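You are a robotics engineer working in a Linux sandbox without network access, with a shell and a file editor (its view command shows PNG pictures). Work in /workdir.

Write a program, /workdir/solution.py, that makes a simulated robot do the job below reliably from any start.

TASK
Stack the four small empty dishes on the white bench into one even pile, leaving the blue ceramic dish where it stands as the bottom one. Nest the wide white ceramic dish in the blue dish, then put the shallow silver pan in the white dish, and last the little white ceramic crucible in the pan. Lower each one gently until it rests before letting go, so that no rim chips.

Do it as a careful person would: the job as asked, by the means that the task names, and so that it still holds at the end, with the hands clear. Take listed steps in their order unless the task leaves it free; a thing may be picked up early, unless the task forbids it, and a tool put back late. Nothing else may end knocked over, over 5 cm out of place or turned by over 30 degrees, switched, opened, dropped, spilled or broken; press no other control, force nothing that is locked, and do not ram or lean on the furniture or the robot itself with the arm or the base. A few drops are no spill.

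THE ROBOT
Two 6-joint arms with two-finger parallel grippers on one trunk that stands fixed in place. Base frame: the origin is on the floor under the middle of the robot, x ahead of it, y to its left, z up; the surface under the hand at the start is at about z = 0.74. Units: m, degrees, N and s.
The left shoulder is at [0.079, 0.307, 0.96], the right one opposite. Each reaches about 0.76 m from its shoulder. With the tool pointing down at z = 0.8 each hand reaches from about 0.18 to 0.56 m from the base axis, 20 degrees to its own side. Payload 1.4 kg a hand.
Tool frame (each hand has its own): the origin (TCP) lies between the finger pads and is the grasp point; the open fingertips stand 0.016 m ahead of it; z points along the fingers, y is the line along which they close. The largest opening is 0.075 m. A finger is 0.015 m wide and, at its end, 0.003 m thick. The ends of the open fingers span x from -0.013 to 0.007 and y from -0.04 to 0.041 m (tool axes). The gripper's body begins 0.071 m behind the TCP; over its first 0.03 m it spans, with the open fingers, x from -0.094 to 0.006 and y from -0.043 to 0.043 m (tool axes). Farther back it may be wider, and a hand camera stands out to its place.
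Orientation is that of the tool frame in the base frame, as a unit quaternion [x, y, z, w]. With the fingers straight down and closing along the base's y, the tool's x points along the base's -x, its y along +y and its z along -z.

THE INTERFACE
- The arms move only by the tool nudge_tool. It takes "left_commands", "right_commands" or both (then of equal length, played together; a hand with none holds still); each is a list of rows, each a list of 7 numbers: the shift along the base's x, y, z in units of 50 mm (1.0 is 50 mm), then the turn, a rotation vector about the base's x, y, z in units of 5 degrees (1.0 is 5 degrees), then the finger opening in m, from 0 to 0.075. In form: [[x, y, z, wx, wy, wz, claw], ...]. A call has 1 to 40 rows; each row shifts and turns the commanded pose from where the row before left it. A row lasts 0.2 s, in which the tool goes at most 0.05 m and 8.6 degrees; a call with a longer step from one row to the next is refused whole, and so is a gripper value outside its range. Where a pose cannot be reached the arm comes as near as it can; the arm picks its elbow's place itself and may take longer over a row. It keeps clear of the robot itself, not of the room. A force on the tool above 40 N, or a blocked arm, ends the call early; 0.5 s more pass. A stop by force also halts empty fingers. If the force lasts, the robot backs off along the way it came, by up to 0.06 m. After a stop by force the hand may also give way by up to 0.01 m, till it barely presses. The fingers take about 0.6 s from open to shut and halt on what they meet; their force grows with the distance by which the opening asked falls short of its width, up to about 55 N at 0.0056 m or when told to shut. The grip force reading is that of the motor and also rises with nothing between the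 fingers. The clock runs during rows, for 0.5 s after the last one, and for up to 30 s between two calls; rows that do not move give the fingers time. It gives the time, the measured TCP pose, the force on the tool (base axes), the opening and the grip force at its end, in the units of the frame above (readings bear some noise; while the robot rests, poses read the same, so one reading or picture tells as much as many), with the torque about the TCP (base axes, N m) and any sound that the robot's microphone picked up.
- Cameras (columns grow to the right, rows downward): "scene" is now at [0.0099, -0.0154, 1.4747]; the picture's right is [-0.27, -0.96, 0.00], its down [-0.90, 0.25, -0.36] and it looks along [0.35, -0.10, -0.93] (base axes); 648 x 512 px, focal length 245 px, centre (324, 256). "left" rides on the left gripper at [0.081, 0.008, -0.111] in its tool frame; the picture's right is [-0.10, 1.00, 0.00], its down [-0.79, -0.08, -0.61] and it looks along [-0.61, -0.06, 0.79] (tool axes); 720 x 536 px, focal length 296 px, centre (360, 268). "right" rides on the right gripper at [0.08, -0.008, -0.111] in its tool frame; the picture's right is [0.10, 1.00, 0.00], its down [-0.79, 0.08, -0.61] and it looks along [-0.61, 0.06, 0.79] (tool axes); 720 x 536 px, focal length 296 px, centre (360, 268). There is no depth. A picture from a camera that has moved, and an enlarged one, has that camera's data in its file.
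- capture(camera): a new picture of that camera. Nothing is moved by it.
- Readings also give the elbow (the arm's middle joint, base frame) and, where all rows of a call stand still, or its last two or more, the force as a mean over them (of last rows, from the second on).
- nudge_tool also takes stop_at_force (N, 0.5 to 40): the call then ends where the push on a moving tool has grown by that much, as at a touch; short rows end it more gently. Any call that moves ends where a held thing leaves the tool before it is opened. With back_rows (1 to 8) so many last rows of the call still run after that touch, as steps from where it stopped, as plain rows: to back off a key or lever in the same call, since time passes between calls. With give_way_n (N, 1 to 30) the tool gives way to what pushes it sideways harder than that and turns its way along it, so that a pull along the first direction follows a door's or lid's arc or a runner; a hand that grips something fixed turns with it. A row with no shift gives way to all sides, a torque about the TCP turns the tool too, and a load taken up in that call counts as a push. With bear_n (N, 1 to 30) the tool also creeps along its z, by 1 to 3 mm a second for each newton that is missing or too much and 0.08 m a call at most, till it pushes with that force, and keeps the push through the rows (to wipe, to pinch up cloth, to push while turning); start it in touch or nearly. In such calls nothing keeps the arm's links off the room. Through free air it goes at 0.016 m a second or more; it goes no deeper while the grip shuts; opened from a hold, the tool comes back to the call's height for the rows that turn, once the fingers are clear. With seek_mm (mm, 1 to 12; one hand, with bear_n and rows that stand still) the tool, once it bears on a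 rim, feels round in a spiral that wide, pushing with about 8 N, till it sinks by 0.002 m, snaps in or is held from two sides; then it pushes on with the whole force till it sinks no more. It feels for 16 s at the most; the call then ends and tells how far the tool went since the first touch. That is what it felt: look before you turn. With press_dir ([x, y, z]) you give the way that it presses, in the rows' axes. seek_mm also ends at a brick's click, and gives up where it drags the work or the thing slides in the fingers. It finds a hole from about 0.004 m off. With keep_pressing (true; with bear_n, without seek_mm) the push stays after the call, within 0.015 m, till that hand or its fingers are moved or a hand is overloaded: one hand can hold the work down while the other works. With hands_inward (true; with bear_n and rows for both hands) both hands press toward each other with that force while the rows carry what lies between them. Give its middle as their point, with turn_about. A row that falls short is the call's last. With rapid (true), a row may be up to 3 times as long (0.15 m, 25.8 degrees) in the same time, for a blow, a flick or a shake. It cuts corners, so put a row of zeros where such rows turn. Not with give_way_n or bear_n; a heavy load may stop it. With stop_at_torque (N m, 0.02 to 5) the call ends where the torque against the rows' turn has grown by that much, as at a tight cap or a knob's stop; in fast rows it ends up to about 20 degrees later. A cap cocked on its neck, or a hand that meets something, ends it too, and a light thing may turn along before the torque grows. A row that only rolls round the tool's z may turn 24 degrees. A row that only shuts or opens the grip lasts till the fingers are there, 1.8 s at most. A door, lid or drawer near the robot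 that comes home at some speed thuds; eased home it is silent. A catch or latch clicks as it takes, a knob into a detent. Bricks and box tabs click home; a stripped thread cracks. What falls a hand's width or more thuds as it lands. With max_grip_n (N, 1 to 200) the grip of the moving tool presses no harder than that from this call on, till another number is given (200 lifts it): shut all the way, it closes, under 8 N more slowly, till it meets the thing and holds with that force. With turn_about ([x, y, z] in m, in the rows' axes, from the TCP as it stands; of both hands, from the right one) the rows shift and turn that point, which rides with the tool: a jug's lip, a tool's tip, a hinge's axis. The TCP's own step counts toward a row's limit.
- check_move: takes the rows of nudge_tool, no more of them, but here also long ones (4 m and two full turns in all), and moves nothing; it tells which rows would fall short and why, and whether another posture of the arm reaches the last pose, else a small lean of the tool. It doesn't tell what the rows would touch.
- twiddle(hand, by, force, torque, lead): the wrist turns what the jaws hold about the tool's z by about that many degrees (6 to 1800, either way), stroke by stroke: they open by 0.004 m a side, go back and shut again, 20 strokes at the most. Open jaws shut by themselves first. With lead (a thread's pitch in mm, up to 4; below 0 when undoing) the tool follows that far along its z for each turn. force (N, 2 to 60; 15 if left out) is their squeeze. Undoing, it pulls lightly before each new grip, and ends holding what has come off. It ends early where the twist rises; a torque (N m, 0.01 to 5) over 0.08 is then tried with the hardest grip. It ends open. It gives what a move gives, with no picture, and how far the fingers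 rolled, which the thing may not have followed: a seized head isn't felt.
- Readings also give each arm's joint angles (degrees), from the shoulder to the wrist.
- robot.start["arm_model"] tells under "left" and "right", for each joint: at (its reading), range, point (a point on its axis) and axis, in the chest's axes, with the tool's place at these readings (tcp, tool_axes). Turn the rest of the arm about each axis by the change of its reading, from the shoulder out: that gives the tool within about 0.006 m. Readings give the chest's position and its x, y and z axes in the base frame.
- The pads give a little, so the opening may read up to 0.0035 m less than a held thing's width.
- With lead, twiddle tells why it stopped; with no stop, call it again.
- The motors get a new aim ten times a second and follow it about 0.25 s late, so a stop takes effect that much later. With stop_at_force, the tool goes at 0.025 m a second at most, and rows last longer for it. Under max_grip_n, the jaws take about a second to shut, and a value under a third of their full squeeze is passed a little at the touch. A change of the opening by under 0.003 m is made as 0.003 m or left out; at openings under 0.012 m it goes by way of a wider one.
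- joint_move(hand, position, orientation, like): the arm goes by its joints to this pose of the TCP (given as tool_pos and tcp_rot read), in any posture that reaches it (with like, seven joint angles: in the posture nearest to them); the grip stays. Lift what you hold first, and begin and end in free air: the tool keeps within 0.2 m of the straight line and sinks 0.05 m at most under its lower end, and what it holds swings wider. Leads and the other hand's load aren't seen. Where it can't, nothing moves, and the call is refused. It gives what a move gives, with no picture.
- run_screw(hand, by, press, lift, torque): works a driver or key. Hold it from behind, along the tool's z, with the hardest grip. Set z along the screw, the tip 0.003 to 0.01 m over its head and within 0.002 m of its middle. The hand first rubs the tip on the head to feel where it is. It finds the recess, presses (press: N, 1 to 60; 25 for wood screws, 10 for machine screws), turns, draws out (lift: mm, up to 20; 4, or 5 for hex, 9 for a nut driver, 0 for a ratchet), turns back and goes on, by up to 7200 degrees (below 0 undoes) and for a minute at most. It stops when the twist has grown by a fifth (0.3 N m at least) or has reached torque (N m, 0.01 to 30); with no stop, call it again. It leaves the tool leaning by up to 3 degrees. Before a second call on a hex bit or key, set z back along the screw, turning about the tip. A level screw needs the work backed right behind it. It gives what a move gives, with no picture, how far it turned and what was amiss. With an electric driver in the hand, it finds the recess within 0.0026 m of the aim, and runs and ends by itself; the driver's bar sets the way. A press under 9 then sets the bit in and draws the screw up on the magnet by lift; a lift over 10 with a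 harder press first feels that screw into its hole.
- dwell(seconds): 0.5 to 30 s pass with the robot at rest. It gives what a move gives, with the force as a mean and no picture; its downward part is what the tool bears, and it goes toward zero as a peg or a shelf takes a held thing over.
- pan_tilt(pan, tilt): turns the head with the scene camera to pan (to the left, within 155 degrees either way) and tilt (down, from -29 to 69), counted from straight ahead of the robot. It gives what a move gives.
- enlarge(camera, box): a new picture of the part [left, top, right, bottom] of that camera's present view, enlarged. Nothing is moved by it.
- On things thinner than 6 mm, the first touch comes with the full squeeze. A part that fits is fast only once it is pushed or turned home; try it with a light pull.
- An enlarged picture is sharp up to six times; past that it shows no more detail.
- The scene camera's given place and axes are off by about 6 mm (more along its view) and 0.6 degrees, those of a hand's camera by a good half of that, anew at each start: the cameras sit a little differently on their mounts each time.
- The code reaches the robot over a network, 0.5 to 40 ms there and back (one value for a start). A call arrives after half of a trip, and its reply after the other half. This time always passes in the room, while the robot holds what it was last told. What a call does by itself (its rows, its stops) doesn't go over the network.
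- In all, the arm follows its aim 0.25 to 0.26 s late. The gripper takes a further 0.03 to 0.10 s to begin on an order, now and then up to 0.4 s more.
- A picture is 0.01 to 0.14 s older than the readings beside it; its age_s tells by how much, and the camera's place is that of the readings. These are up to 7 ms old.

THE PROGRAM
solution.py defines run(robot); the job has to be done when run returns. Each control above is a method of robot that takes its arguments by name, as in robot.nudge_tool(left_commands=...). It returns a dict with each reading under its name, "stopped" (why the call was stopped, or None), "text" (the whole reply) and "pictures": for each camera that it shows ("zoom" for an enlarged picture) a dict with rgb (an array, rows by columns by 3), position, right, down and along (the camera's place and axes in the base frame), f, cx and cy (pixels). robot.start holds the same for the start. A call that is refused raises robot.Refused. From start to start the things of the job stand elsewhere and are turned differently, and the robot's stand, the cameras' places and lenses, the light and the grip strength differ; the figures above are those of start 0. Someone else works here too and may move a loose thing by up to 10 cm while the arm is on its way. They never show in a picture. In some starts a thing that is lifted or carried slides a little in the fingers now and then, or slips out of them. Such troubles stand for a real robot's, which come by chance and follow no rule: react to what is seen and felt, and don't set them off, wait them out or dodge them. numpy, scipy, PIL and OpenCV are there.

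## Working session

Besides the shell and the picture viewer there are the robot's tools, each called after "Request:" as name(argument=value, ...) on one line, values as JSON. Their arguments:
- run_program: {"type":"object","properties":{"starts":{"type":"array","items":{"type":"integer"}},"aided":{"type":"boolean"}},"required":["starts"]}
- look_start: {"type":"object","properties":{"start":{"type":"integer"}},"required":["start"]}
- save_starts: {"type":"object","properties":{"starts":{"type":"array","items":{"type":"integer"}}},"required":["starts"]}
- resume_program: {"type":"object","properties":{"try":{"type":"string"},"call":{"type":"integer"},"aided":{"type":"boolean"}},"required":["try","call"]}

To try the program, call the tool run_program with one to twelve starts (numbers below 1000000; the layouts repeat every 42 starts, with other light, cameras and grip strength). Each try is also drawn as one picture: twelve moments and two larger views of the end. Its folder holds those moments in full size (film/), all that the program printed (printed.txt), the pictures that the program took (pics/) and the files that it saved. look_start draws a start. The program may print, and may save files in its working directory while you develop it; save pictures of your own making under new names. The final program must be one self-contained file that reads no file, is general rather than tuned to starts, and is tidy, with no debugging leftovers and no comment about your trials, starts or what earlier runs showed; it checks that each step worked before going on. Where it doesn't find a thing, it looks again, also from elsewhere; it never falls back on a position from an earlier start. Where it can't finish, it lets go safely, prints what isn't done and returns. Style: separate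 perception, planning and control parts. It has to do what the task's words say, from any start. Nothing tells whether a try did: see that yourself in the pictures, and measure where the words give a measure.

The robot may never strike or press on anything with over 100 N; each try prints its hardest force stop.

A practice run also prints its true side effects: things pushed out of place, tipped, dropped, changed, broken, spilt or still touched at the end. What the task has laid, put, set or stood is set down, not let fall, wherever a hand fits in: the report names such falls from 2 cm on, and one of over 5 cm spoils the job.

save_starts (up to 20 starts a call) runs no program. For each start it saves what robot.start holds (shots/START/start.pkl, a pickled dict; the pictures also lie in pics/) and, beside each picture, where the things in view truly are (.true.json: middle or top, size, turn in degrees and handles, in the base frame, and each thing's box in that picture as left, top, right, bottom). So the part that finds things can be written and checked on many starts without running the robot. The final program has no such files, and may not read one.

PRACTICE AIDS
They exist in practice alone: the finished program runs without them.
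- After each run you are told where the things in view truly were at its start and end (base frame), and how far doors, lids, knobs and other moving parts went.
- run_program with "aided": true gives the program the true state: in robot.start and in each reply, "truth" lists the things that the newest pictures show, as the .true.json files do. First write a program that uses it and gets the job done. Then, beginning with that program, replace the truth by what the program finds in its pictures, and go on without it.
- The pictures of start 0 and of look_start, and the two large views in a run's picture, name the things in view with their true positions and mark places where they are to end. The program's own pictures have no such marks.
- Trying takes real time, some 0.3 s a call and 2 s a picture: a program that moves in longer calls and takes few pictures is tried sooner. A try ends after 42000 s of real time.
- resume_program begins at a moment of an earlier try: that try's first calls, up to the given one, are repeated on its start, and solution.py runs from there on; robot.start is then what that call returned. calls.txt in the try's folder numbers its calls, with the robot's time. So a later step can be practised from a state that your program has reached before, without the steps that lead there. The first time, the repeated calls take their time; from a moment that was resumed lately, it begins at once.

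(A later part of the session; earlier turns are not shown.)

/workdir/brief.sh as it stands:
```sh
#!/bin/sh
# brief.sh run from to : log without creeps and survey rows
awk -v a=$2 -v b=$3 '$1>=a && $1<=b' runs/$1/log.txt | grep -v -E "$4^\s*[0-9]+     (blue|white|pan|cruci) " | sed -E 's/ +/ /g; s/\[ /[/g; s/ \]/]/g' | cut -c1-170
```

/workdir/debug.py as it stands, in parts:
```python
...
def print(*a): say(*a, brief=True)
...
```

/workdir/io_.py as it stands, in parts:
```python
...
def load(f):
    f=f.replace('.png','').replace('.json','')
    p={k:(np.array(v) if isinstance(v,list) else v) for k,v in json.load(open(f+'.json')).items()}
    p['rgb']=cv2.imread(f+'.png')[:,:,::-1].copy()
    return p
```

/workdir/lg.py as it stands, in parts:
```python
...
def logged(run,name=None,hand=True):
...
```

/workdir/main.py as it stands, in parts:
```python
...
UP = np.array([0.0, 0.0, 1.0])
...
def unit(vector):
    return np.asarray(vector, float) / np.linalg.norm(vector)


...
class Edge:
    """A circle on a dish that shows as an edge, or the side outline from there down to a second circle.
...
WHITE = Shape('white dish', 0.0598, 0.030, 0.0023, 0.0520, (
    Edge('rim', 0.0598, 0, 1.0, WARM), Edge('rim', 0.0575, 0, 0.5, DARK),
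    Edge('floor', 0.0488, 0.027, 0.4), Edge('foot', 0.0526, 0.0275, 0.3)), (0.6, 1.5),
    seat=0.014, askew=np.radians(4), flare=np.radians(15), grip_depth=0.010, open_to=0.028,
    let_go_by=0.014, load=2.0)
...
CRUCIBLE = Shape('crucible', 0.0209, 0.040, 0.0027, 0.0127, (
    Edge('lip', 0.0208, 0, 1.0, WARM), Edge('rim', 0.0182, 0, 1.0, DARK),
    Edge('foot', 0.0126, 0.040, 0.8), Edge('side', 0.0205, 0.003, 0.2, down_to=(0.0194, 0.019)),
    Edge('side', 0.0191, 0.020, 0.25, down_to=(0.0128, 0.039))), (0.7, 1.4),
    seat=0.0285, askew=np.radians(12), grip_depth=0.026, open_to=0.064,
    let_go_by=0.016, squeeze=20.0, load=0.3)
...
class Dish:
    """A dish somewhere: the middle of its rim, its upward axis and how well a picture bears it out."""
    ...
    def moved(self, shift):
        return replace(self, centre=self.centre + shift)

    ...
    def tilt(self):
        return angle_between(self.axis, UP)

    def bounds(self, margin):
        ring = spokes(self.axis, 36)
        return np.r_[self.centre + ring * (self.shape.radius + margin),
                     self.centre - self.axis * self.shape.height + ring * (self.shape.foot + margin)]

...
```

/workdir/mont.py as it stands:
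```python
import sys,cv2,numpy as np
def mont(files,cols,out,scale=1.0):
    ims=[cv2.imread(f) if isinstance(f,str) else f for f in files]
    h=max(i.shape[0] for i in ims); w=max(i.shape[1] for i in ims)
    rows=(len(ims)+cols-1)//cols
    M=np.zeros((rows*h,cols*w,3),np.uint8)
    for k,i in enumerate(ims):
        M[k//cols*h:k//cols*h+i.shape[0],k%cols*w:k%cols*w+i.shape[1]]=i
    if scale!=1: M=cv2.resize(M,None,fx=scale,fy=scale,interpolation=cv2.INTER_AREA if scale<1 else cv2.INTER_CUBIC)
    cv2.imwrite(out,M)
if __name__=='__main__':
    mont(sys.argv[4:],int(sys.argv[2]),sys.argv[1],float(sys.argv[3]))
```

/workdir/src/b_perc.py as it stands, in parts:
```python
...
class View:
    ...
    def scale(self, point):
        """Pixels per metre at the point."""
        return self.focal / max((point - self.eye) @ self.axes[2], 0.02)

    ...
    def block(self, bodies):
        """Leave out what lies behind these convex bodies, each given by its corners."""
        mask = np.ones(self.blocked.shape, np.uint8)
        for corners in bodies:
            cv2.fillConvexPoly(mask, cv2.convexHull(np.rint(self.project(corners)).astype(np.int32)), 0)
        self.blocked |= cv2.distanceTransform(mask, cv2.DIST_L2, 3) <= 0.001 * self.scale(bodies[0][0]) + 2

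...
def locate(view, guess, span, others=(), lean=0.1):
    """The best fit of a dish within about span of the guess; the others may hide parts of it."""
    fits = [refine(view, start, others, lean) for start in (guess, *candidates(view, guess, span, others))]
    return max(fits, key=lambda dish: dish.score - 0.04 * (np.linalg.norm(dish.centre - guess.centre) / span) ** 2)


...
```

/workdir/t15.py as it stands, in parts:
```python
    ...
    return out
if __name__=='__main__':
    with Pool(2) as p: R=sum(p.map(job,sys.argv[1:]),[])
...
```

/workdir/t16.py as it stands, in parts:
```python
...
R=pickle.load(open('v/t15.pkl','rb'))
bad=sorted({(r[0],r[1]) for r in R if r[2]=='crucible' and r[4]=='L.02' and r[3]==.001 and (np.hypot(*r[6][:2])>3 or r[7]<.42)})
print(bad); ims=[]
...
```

```bash
cd /workdir && ./brief.sh 018_start3 327 336 '' | grep -v "fit pan"; ./brief.sh 018_start3 85 91 '';  R=runs/018_start3; python3 mont.py v/a.jpg 2 0.8 $R/f330_whi.jpg $R/f335_whi.jpg
```

```text
327 creep z 791.8 err [-0.7 0.2 -1.4] [0.1 0.1 -0.1] F [0.4, 0.4, -4.2] w 0.0382
328 fit cruci 0.59 [498. 63.3 803.3] moved [-0. -0.3 -0.5] tilt [-1.7 0.3] T[496. 63. 783.] foot 0.763 tilt 0
329 travel lead [0. 0. 0. 0. 0. 0.] q [33 76 17 53 90 -3] off [0. 0. 0. 0. 0. 0.]
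330 fit cruci 0.66 [583.1 -40.2 856.8] moved [0.5 -0. -0.9] tilt [0.5 0.4] T[594. -47. 860.] foot 0.84 tilt 1
330 fit white 0.58 [569.7 -32.3 772.1] moved [-15.6 8.8 -21.9] tilt [2.1 -0.2] T[585. -40. 780.] foot 0.764 tilt 1
330 held [-8.9 -0.3 -6.6] [-35.5 0.5] level [-2.4 -2.7 -0.] rel [10.3 -7.6 85.2] true [9. -7. 85.]
331 creep z 819.1 err [-0.4 0.5 -2.1] [0.1 0.5 0.1] F [-2.8, 1.1, -2.7] w 0.0382
332 creep z 820.4 err [4.8 -5.1 11.2] [-0.8 -1.4 -0.2] F [5.7, -4.0, 1.1] w 0.0382
333 creep z 805.2 err [2.5 0.3 -4.] [0.1 -0.2 0.2] F [-0.4, 0.4, 0.5] w 0.0382
334 creep z 803.3 err [-1.3 1.1 -5.9] [0.4 0.5 -0.1] F [-6.4, 3.4, -0.8] w 0.0382
335 fit cruci 0.58 [576.4 -34.4 812.8] moved [5.3 -2.9 -1.] tilt [0.3 -0.6] T[569. -30. 794.] foot 0.772 tilt 5
335 follow white KEPT moved [0. 0. 0.]
335 held [-13.2 0.5 -2.3] [-35.4 0.2] level [-2.4 -2.7 -0.] rel [4.1 -1.8 41.] true [-16. 10. 19.]
336 creep z 806.8 err [-0.5 -1.1 -3.4] [0.4 0.2 -0.2] F [9.1, -5.5, -1.3] w 0.0382
 85 creep z 778.7 err [-0.7 0. -1.7] [0.3 0.2 0.1] F [-0.2, -0.5, -2.8] w 0.0016
 86 fit pan 0.56 [519.4 -201.1 772.5] moved [-1.5 -4.1 2.9] tilt [0.3 -0.] T[521. -189. 771.] foot 0.763 tilt 1
 87 travel lead [0.4 -0.8 3.2 -2.2 0.2 -0.2] q [35 65 38 62 95 -67] off [0.1 -0.1 -0. 0. -0. -0.2]
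 88 fit pan 0.56 [588.3 -17.6 839.7] moved [0.4 0.4 -0.2] tilt [0. -1.1] T[590. -1. 843.] foot 0.833 tilt 3
 88 fit white 0.60 [581.3 -56. 784.9] moved [-5.4 -14.9 -9.1] tilt [1.4 1.7] T[585. -40. 781.] foot 0.765 tilt 1
 88 held [2.7 -38.1 19.6] [0.3 -18.8] level [1.1 -4.7 -0.1] rel [5.6 36.7 56.] true [5. 39. 53.8]
 89 creep z 823.6 err [-0.4 -0.7 -1.] [0.1 0.3 0.] F [8.2, 7.5, -1.4] w 0.0016
 90 creep z 813.1 err [-0.3 1. 0.5] [-0.1 0.2 0.1] F [-3.8, -2.7, 1.4] w 0.0016
 91 fit pan 0.56 [585.1 -53. 807.] moved [-0.3 -0.5 0.3] tilt [0.4 0.6] T[584. -39. 803.] foot 0.794 tilt 1
 91 follow white KEPT moved [0. 0. 0.]
 91 held [3.2 -37.8 19.2] [-0.1 -19.1] level [1.1 -4.7 -0.1] rel [2.2 1.2 22.2] true [-1. 1. 13.8]
```

View /workdir/v/a.jpg

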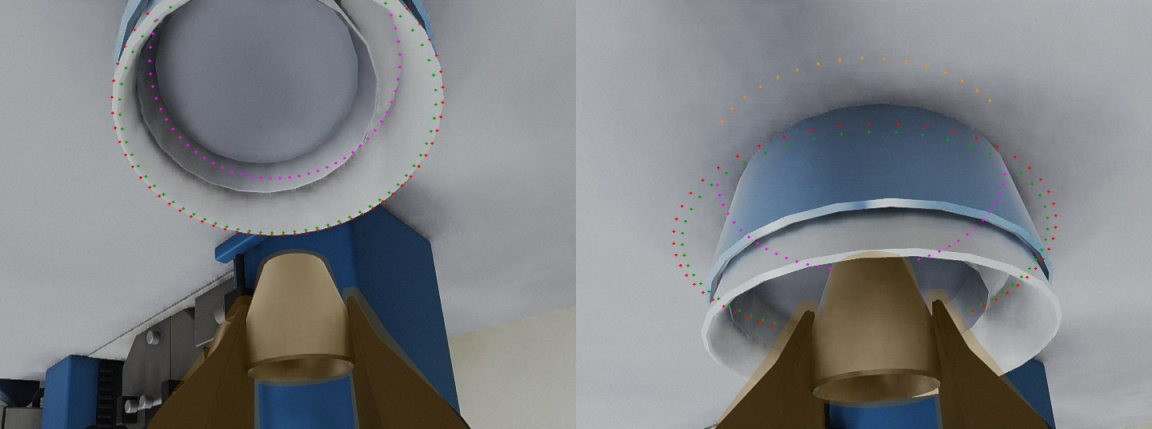

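```bash
cd /workdir && cat > t17.py <<'E'
import pickle,glob,json,re,sys,numpy as np
from scipy.spatial.transform import Rotation as Ro
np.set_printoptions(precision=1,suppress=True,linewidth=200)
for run in sys.argv[1:]:
    calls=[l.split() for l in open(f'runs/{run}/calls.txt') if l[0].isdigit()]
    ns=[int(c[0]) for c in calls if c[3]=='enlarge']; files=sorted(glob.glob(f'runs/{run}/pics/*_zoom.json')); F=dict(zip(ns,files))
    L={e['n']:e for e in pickle.load(open(f'runs/{run}/log.pkl','rb')) if e['kind']=='call'}
    ref={}
    for n in ns:
        side=L[n]['args']['camera']
        if side=='scene' or L[n-1]['name']!='nudge_tool': continue
        t=L[n-1]['text']; g=lambda k:np.array(eval(re.search(side+'_'+k+r': (\[.*?\])',t).group(1)))
        p,R=g('tool_pos'),Ro.from_quat(g('tcp_rot')).as_matrix(); J=json.load(open(F[n]))
        e=(np.array(J['position'])-p)@R*1e3; ref.setdefault(side,[]).append((n,e,len(L[n-1]['args'][side+'_commands'])))
    for side,l in ref.items():
        m=np.median([e for _,e,_ in l],0)
        for n,e,k in l:
            if np.abs(e-m).max()>.8: print(run,n,side,e-m,'rows',k)
print(J); print(L[329]['text'] if 329 in L else '')
E
python3 t17.py 018_start4 018_start7 018_start8 014_start6 018_start3; sed -n '325,335p' runs/018_start3/calls.txt | cut -c1-200
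```

```text
325 406.4 s enlarge
326 410.2 s nudge_tool
327 412.1 s nudge_tool
328 412.1 s enlarge
329 415.9 s nudge_tool
330 415.9 s enlarge
331 418.5 s nudge_tool
332 419.6 s nudge_tool
333 421.0 s nudge_tool
334 422.1 s nudge_tool
335 422.1 s enlargeTraceback (most recent call last):
  File "/workdir/t17.py", line 10, in <module>
    side=L[n]['args']['camera']
         ~^^^
KeyError: 5
```

```bash
cd /workdir && head -12 runs/018_start3/calls.txt | cut -c1-200; python3 - <<'E'
import pickle
L=pickle.load(open('runs/018_start3/log.pkl','rb'))
from collections import Counter
print(Counter(e['kind'] for e in L))
print([ (e['n'],e['name']) for e in L if e['kind']=='call'][:12])
E
cat runs/018_start3/pics/$(ls runs/018_start3/pics | grep json | sed -n 20p)
```

```text
1 1.2 s nudge_tool
2 4.3 s nudge_tool
3 5.5 s pan_tilt
4 5.6 s capture
5 5.6 s enlarge
6 5.6 s enlarge
7 5.6 s enlarge
8 12.3 s nudge_tool
9 13.6 s nudge_tool
10 13.6 s enlarge
11 15.3 s nudge_tool
12 15.3 s enlarge
Counter({'call': 429, 'creep': 228, 'tone': 196, 'locate': 112, 'rel': 53})
[(1, 'nudge_tool'), (2, 'nudge_tool'), (3, 'pan_tilt'), (4, 'capture'), (5, 'enlarge'), (6, 'enlarge'), (7, 'enlarge'), (8, 'nudge_tool'), (9, 'nudge_tool'), (10, 'enlarge'), (11, 'nudge_tool'), (12, 'enlarge')]
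{"position": [0.3898, 0.318, 0.922], "right": [0.089, 0.9958, 0.021], "down": [0.6052, -0.0709, 0.793], "along": [0.7911, -0.0578, -0.609], "f": 886.6, "cx": 321.0, "cy": 352.0, "age_s": 0.088}
```

```bash
cd /workdir && python3 - <<'E'
import pickle
for r in ('018_start4','018_start3'):
    L=pickle.load(open(f'runs/{r}/log.pkl','rb')); print(r,[e['n'] for e in L if e['kind']=='call'][:8]); 
E
head -3 runs/018_start4/calls.txt; python3 t17.py 018_start3 018_start7 018_start8 014_start6 014_start21 014_start3
```

```text
018_start4 [1, 2, 3, 4, 5, 6, 7, 8]
018_start3 [1, 2, 3, 4, 5, 6, 7, 8]
1 1.6 s nudge_tool
2 3.3 s nudge_tool
3 4.5 s pan_tilt
018_start3 43 left [-0.8 -0.4  0. ] rows 6
018_start3 45 left [-0.8  0.   0.2] rows 6
018_start3 60 left [-0.8 -0.1 -0. ] rows 2
018_start3 66 left [-0.8 -0.   0. ] rows 3
018_start3 377 left [ 0.4  0.  -0.8] rows 15Traceback (most recent call last):
  File "/workdir/t17.py", line 10, in <module>
    side=L[n]['args']['camera']
         ~^^^
KeyError: 5
```

```bash
cd /workdir && python3 - <<'E'
import pickle,numpy as np
np.set_printoptions(precision=2,suppress=True,linewidth=200)
L={e['n']:e for e in pickle.load(open('runs/018_start3/log.pkl','rb')) if e['kind']=='call'}
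for n,side in((327,'left'),(329,'left'),(331,'left'),(85,'right'),(87,'right'),(89,'right')):
    t=L[n]['text']; print(n,' | '.join(l for l in t.split('\n') if not l.startswith(('right' if side=='left' else 'left','chest','head')))[:700])
    if n in(329,87): print(np.array(L[n]['args'][side+'_commands'])[:,:6]*[50,50,50,5,5,5])
E
```

```text
327 t: 412.1 | left_tool_pos: [0.4955, 0.0637, 0.7918] | left_tcp_rot: [0.003, 0.947, 0.013, 0.322] | left_ft_force: [0.4, 0.4, -4.2] | left_ft_torque: [-0.01, -0.05, 0.01] | left_width: 0.0382 | left_grip_force: 16.3 | left_joint angles: [33.1, 41.4, 0.0, 97.5, 8.9, 110.6, 26.7] | left_elbow: [0.2232, 0.1941, 1.158] | left joints allow a turn about the tool's z of: [150.0, -90.0]
329 t: 415.9 | left_tool_pos: [0.5804, -0.0379, 0.8463] | left_tcp_rot: [0.295, 0.91, -0.078, 0.278] | left_ft_force: [-1.9, 0.5, 0.5] | left_ft_torque: [0.02, 0.02, 0.09] | left_width: 0.0382 | left_grip_force: 16.6 | left_joint angles: [33.1, 76.1, 0.0, 17.0, 53.3, 89.6, -2.8] | left_elbow: [0.2911, 0.1488, 1.0241] | left joints allow a turn about the tool's z of: [30.0, 0.0]
[[ 3.82 -5.43 14.45  0.39  0.99 -2.11]
 [ 3.82 -5.42 14.45  0.39  0.99 -2.11]
 [ 3.81 -5.42 14.45  0.39  0.99 -2.11]
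 [ 7.32 -8.57  1.37 -0.03  0.1  -3.01]
 [ 7.32 -8.57  1.37 -0.02  0.1  -3.01]
 [ 7.33 -8.57  0.06 -0.02  0.1  -3.01]
 [ 7.33 -8.57  0.06 -0.02  0.1  -3.01]
 [ 7.34 -8.57  0.06 -0.02  0.1  -3.01]
 [ 7.34 -8.57  0.06 -0.02  0.1  -3.01]
 [ 7.34 -8.57  0.05 -0.02  0.1  -3.01]
 [ 7.33 -8.57  0.05 -0.02  0.1  -3.01]
 [ 7.27 -8.53  0.03 -0.03  0.09 -3.01]
 [ 7.38 -8.6   0.05 -0.02  0.11 -3.01]]
331 t: 418.5 | left_tool_pos: [0.5694, -0.0297, 0.8191] | left_tcp_rot: [0.298, 0.915, -0.079, 0.259] | left_ft_force: [-2.8, 1.1, -2.7] | left_ft_torque: [0.05, 0.01, 0.0] | left_width: 0.0382 | left_grip_force: 16.3 | left_joint angles: [32.8, 69.2, 0.0, 36.2, 43.2, 88.8, -2.9] | left_elbow: [0.284, 0.155, 1.0539] | left joints allow a turn about the tool's z of: [110.0, -120.0]
85 t: 115.4 | right_tool_pos: [0.4776, -0.1978, 0.7787] | right_tcp_rot: [-0.697, 0.704, -0.088, 0.1] | right_ft_force: [-0.2, -0.5, -2.8] | right_ft_torque: [0.03, -0.04, 0.01] | right_width: 0.0016 | right_grip_force: 54.7 | right_joint angles: [21.0, 38.3, 0.0, 103.6, 23.5, 94.7, -69.0] | right_elbow: [0.2309, -0.2341, 1.1669] | right joints allow a turn about the tool's z of: [190.0, -40.0]
87 t: 118.7 | right_tool_pos: [0.5462, -0.0234, 0.8458] | right_tcp_rot: [0.764, -0.63, 0.074, -0.118] | right_ft_force: [-4.1, -3.4, 0.4] | right_ft_torque: [0.05, 0.04, 0.01] | right_width: 0.0016 | right_grip_force: 54.5 | right_joint angles: [35.1, 64.8, 0.0, 37.7, 62.1, 94.6, -66.6] | right_elbow: [0.272, -0.1511, 1.0729] | right joints allow a turn about the tool's z of: [20.0, -50.0]
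[[ 1.85  8.17 16.99  0.05  0.32  0.6 ]
 [ 1.86  8.18 16.99  0.05  0.32  0.6 ]
 [ 3.58  9.78  8.68  0.04 -0.01  0.69]
 [ 3.58  9.78  8.68  0.04 -0.01  0.69]
 [ 7.19 19.57  0.02  0.08 -0.02  1.37]
 [ 7.22 19.57  0.02  0.08 -0.02  1.37]
 [ 7.24 19.57  0.02  0.08 -0.02  1.37]
 [ 7.27 19.57  0.02  0.08 -0.02  1.37]
 [ 7.28 19.56  0.02  0.08 -0.02  1.37]
 [ 7.29 19.56  0.02  0.08 -0.02  1.38]
 [ 7.37 19.6   0.03  0.08 -0.01  1.37]]
89 t: 121.0 | right_tool_pos: [0.5433, -0.0604, 0.8236] | right_tcp_rot: [0.772, -0.624, 0.076, -0.092] | right_ft_force: [8.2, 7.5, -1.4] | right_ft_torque: [-0.01, 0.09, -0.03] | right_width: 0.0016 | right_grip_force: 55.4 | right_joint angles: [32.2, 60.0, 0.0, 51.6, 55.5, 94.8, -70.4] | right_elbow: [0.2699, -0.1671, 1.092] | right joints allow a turn about the tool's z of: [50.0, -40.0]
```

```bash
cd /workdir && cat > t18.py <<'E'
from lg import *
import sys
from multiprocessing import Pool
np.set_printoptions(precision=1,suppress=True,linewidth=200)
N0=replace(WHITE,name='pile',height=.054,foot=.05,edges=(*WHITE.edges[:2],Edge('foot',.0598,.014,.4),Edge('foot',.0503,.0525,.3)))
N1=replace(N0,edges=(*N0.edges,Edge('floor',.0488,.027,.3)))
N2=replace(N0,edges=WHITE.edges[:2])
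V={'white':WHITE,'nest':N0,'nest+floor':N1,'rims':N2}
def job(run):
    rng=np.random.default_rng(1); out=[]
    rel={e['n']:e for e in pickle.load(open(f'runs/{run}/log.pkl','rb')) if e['kind']=='rel'}; seen=set()
    for e,v,g,d in logged(run):
        r=rel.get(e['n'])
        if r is None or r['name']!=e['name'] or r['true'] is None or e['n'] in seen or d.shape is WHITE: continue
        seen.add(e['n'])
        if run=='018_start3' and (e['n']>330 or 96<e['n']<130): continue
        est=d.centre-r['rel']/1e3
        held=locate(v,g,.015,[Dish(N0,est+[0,0,.002],UP)],lean=.2) if d.shape is CRUCIBLE else d
        base=held.centre-r['true']/1e3
        v.block([held.bounds(0)]); off=unit(rng.normal(size=3))*.008
        for k,s in V.items():
            f=locate(v,Dish(s,base+off,UP),.012,lean=.03)
            out.append((run,e['n'],d.shape.name,k,(f.centre-base)*1e3,f.score,np.degrees(f.tilt()),(held.centre-d.centre)*1e3))
    return out
if __name__=='__main__':
    with Pool(2) as p: R=sum(p.map(job,sys.argv[1:]),[])
    for name in('pan','crucible'):
        for k in V:
            Q=[r for r in R if r[2]==name and r[3]==k]; E=np.array([r[4] for r in Q]); l=np.hypot(E[:,0],E[:,1]); z=np.abs(E[:,2])
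            print(name,k,len(E),'lat',np.percentile(l,[50,90,100]),'z',np.percentile(z,[50,90,100]),'mean',E.mean(0),'score',np.percentile([r[5] for r in Q],[0,10,50])*100,'tilt',np.percentile([r[6] for r in Q],[50,90,100]))
    for r in R:
        if r[3]=='nest' and (np.linalg.norm(r[4])>3.5 or np.linalg.norm(r[7])>3): print(*r)
E
time OMP_NUM_THREADS=1 python3 t18.py 014_start21 014_start3 014_start6 018_start3 018_start4 018_start7 018_start8
```

```text
pan white 45 lat [1.  2.1 2.3] z [0.6 2.1 3. ] mean [ 0.2  0.8 -0.7] score [58.5 59.9 66.2] tilt [0.3 1.2 3.1]
pan nest 45 lat [1.1 2.1 2.3] z [0.6 2.4 3. ] mean [ 0.1  0.7 -0.7] score [56.4 57.3 64.1] tilt [0.3 1.1 2.7]
pan nest+floor 45 lat [1.1 2.1 2.3] z [0.6 2.2 3. ] mean [ 0.2  0.8 -0.7] score [56.9 58.3 64.9] tilt [0.3 1.1 2.9]
pan rims 45 lat [1.  2.1 2.3] z [0.6 2.3 3. ] mean [ 0.2  0.7 -0.7] score [56.9 58.3 64.9] tilt [0.3 1.1 2.7]
crucible white 53 lat [1.4 3.1 8.1] z [0.7 1.6 3.2] mean [-0.4  0.2 -0.7] score [49.9 55.7 60. ] tilt [0.1 1.  2.9]
crucible nest 53 lat [1.4 3.  8.2] z [0.7 1.6 3.2] mean [-0.4  0.2 -0.7] score [52.3 57.  60.9] tilt [0.1 1.  2.9]
crucible nest+floor 53 lat [1.5 3.  8.2] z [0.7 1.6 3.2] mean [-0.4  0.2 -0.7] score [52.5 56.6 60.1] tilt [0.1 1.  2.9]
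crucible rims 53 lat [1.4 3.1 8.1] z [0.7 1.6 3.2] mean [-0.4  0.2 -0.7] score [54.9 60.  63.2] tilt [0.2 1.  2.9]
014_start21 122 crucible nest [ 0.5  0.2 -0.9] 0.5768138165008956 0.19695672306431686 [ 4.4 -0.6 -0.6]
014_start6 166 crucible nest [ 1.7  0.3 -1.3] 0.5925055883293561 0.2585630938877704 [-6.2  0.4  2.7]
014_start6 176 crucible nest [ 3.1  0.8 -2.6] 0.5898770098462953 0.033340620728107624 [-0.1  0.   0. ]
014_start6 185 crucible nest [ 3.   0.7 -3.2] 0.5882938078596277 0.011118388683233981 [-0.1  0.1  0.1]
018_start3 168 pan nest [ 0.2  2.1 -2.8] 0.6518276065041356 0.44664026228255804 [0. 0. 0.]
018_start3 172 pan nest [ 0.3  2.2 -2.9] 0.6432135738954355 0.2326274173442221 [0. 0. 0.]
018_start3 260 crucible nest [-2.   0.8  0.3] 0.5689258310938662 0.14341851898619118 [-14.4  -1.4   1. ]
018_start3 280 crucible nest [-0.7 -0.4 -0.7] 0.5739489245424001 0.1318756926594216 [-18.    0.2   1.4]
018_start3 284 crucible nest [-1.8 -2.  -0.7] 0.5358819273805672 0.054741165860953796 [-20.3   1.5   2.1]
018_start3 291 crucible nest [-8.2  0.7  0.6] 0.5231653838108338 0.16959211330310958 [ 9.4 -0.2 -1.2]
018_start3 330 crucible nest [-4.5  0.8  0.1] 0.6000652206431404 1.9194441717819624 [-0.  0.  0.]
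018_start8 109 crucible nest [ 3.7 -1.3 -2. ] 0.6457119529999029 0.09921282051439673 [ 0.  0. -0.]
018_start8 120 crucible nest [ 4.1 -0.7 -0.8] 0.65790925405873 0.3678452192449245 [-0. -0.  0.]
real	0m42.484s
user	1m23.195s
sys	0m0.484s
```

```bash
cd /workdir && ./brief.sh 018_start8 85 135 'travel|creep|' | head -50; python3 - <<'E'
import cv2
from mont import mont
import glob
fs=['runs/018_start8/f109_cru.jpg','runs/018_start8/f120_cru.jpg','runs/014_start6/f176_cru.jpg','runs/014_start6/f143_cru.jpg']
mont([cv2.resize(cv2.imread(f)[176:536,160:560],None,fx=1.6,fy=1.6,interpolation=cv2.INTER_CUBIC) for f in fs],2,'v/a.jpg')
E
```

```text
 85 fit cruci 0.68 [473.1 104.7 780.7] moved [26.9 -13.2 0.7] tilt [0.1 -2.9] T[487. 90. 760.] foot 0.74 tilt 0
 87 fit cruci 0.52 [488.4 91.8 783.4] moved [15.2 -9.7 2.] tilt [-0.2 0.] T[487. 90. 760.] foot 0.74 tilt 0
 89 fit cruci 0.63 [488.1 91.8 782.9] moved [-0.2 0. -0.4] tilt [-0.1 -0.1] T[487. 90. 760.] foot 0.74 tilt 0
 92 fit cruci 0.61 [487.7 92.4 783.9] moved [-0.4 0.6 1.] tilt [0.4 -0.1] T[487. 90. 760.] foot 0.74 tilt 0
 93 fingers (0.0, 7) 0.0377 17.1
 95 fit cruci 0.62 [486.1 91.1 807.8] moved [-1.3 -0.8 0.] tilt [-1.3 -1.] T[487. 89. 783.] foot 0.762 tilt 1
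 97 fit cruci 0.78 [592.9 -269.5 863.3] moved [0.1 -0. 0.6] tilt [0.8 0.3] T[593. -268. 840.] foot 0.819 tilt 2
 97 fit white 0.65 [586.3 -271.2 797.1] moved [-5.6 -2.3 3.1] tilt [-2.5 0.8] T[586. -269. 780.] foot 0.763 tilt 1
 97 held [-10.5 0. -8.8] [-38.2 -0.5] level [-2.2 2.3 0.1] rel [9.5 0.7 65.9] true [7. 1. 65.]
100 fit cruci 0.74 [583.9 -271.4 844.6] moved [0.1 -0.2 -0.5] tilt [-1.1 0.3] T[585. -270. 822.] foot 0.801 tilt 1
100 follow white 0.65 moved [0.5 0.2 0.]
100 held [-10.3 -0.2 -8.3] [-37.1 -0.2] level [-2.1 2.3 0.1] rel [-0.5 -1.2 47.2] true [-1. -1. 47.]
103 fit cruci 0.70 [583.7 -269.9 827.7] moved [0.1 0.3 -0.2] tilt [0.1 -0.2] T[584. -270. 805.] foot 0.785 tilt 0
103 follow white 0.63 moved [-0.2 1.2 -0.3]
103 held [-10.2 0.1 -8.1] [-37. -0.5] level [-2.2 2.3 0.1] rel [-0.6 -0.9 30.7] true [-2. -1. 30.]
109 fit cruci 0.66 [582.1 -268.3 817.5] moved [-4. 1.2 1.7] tilt [1.4 1.2] T[587. -269. 793.] foot 0.773 tilt 1
109 follow white 0.62 moved [0.6 -0.6 0.3]
109 held [-8. 1.2 -11.9] [-38.9 0.7] level [-2.1 2.2 0.1] rel [-2.8 1.3 20.2] true [1. 0. 18.]
113 fit cruci 0.70 [590.6 -270.8 826.2] moved [4. -0.8 -0.8] tilt [-0.8 -0.3] T[592. -269. 802.] foot 0.781 tilt 2
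113 follow white 0.47 moved [1.2 -0.1 0.2]
113 held [-10.6 0.4 -8.7] [-38.2 0.4] level [-2.6 2.2 0.1] rel [4.5 -0.9 28.7] true [6. 0. 27.]
120 fit cruci 0.68 [586.2 -270.2 817.7] moved [-4.2 0.9 0.7] tilt [0.4 -0.2] T[592. -270. 794.] foot 0.772 tilt 2
120 follow white 0.62 moved [-1.6 -0.1 0.2]
120 held [-7.8 1.2 -11.9] [-39.7 0.2] level [-2.3 2.3 0.1] rel [1.8 -0.4 19.9] true [6. -1. 19.]
120 RELEASE crucible T[592. -270. 794.] foot 0.772 tilt 2
122 fingers (0.0537, 5) 0.0536 0.1
130 fit white 0.67 [588.1 -266.7 798.6] moved [-4.2 1.7 4.6] tilt [-2.2 0.2] T[586. -269. 780.] foot 0.763 tilt 1
130 fit pan 0.49 [596.1 -266.1 783.9] moved [4.2 2.4 1.4] tilt [-1. -0.1] T[591. -267. 777.] foot 0.768 tilt 1
130 fit cruci 0.65 [598.2 -268.9 813.1] moved [1. -2.3 2.1] tilt [-2.3 0.3] T[593. -270. 793.] foot 0.772 tilt 1
130 SURVEY pile 4
130 The four dishes are in one even pile.
130 END off [1 0 15] [6 2 4] [8 -1 33]
```

View /workdir/v/a.jpg

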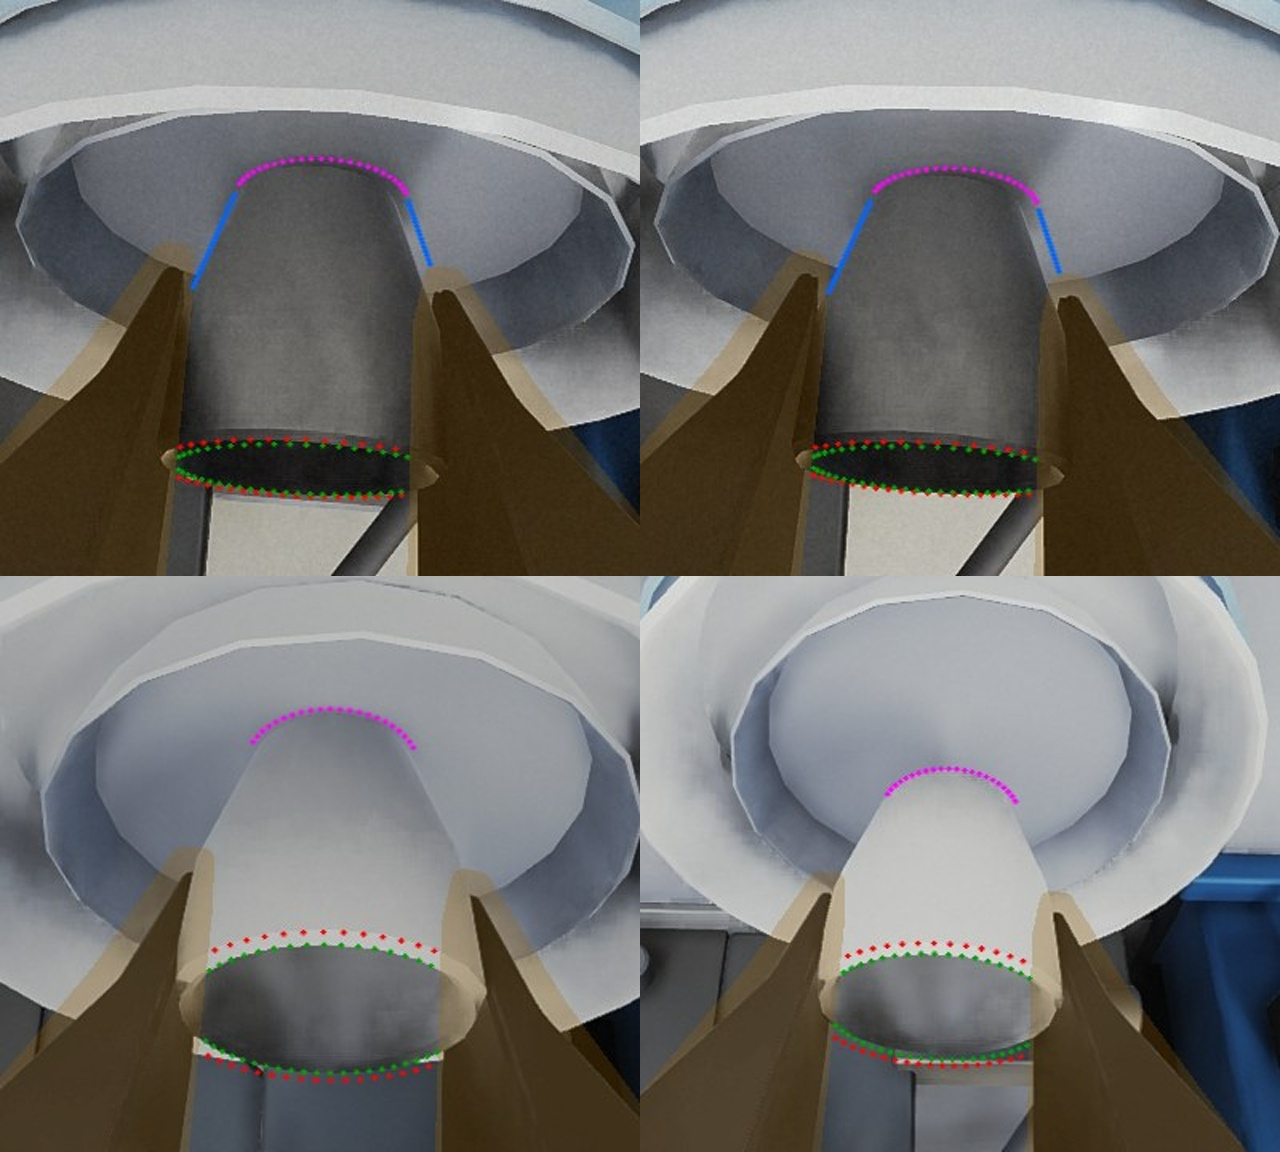

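```bash
cd /workdir && cat > t19.py <<'E'
from lg import *
import sys,copy
from multiprocessing import Pool
np.set_printoptions(precision=1,suppress=True,linewidth=200)
N0=replace(WHITE,name='pile',height=.054,foot=.05,edges=(*WHITE.edges[:2],Edge('foot',.0598,.014,.4),Edge('foot',.0503,.0525,.3)))
def job(run):
    out=[]
    rel={e['n']:e for e in pickle.load(open(f'runs/{run}/log.pkl','rb')) if e['kind']=='rel'}; seen=set()
    for e,v,g,d in logged(run,'crucible'):
        r=rel.get(e['n'])
        if r is None or r['true'] is None or e['n'] in seen: continue
        seen.add(e['n'])
        if run=='018_start3' and (400>e['n']>330): continue
        est=d.centre-r['rel']/1e3; b0=v.blocked.copy()
        v.block([d.bounds(0.002)]); base=locate(v,Dish(N0,est,UP),.012,lean=.03)
        t=e['truth']['crucible']
        true=base.centre+r['true']/1e3
        g=replace(g,centre=true+[.002,0,0])
        for k,(mm,w) in {'old':(0,1),'3.5':(3.5,1),'5':(5,1),'3.5 foot.4':(3.5,.5),'5 foot.2':(5,.25)}.items():
            n=int(mm*1e-3*v.scale(true))
            v.blocked=cv2.erode(b0.astype(np.uint8),np.ones((1,2*n+1),np.uint8)).astype(bool)
            ed=list(CRUCIBLE.edges); ed[2]=replace(ed[2],weight=.8*w)
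            h=locate(v,replace(g,shape=replace(CRUCIBLE,edges=tuple(ed))),.015,[base.moved(.002*UP)],lean=.2)
            mid=h.centre-.02*h.axis+.02*UP
            out.append((run,e['n'],k,(mid-true)*1e3,h.score))
    return out
if __name__=='__main__':
    with Pool(2) as p: R=sum(p.map(job,sys.argv[1:]),[])
    for k in dict.fromkeys(r[2] for r in R):
        Q=[r for r in R if r[2]==k]; E=np.array([r[3] for r in Q]); l=np.hypot(E[:,0],E[:,1]); z=np.abs(E[:,2])
        print(k,len(E),'lat',np.percentile(l,[50,90,100]),'z',np.percentile(z,[50,90,100]),'mean',E.mean(0),'sd',E.std(0),'score',np.percentile([r[4] for r in Q],[0,10,50])*100)
E
time OMP_NUM_THREADS=1 python3 t19.py 014_start21 014_start3 014_start6 018_start3 018_start4 018_start7 018_start8
```

```text
old 55 lat [1.1 2.8 4.4] z [0.7 1.6 3.2] mean [ 0.2 -0.1  0.7] sd [1.6 0.7 0.8] score [48.8 53.7 61.9]
3.5 55 lat [1.2 2.4 4.3] z [0.6 1.3 2. ] mean [ 0.8 -0.   0.5] sd [1.1 0.7 0.6] score [52.2 56.1 61.9]
5 55 lat [1.2 2.7 8.2] z [0.6 1.3 1.9] mean [ 1.2 -0.   0.4] sd [1.6 0.7 0.6] score [52.3 56.7 60.9]
3.5 foot.4 55 lat [1.4 2.3 4.4] z [0.5 1.1 2. ] mean [1.2 0.  0.4] sd [0.8 0.7 0.6] score [52.6 56.1 61.1]
5 foot.2 55 lat [1.8 3.  8.2] z [0.5 1.  1.6] mean [ 1.9 -0.   0.3] sd [1.4 0.7 0.5] score [53.1 56.  63.1]
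real	0m42.064s
user	1m19.494s
sys	0m0.231s
```

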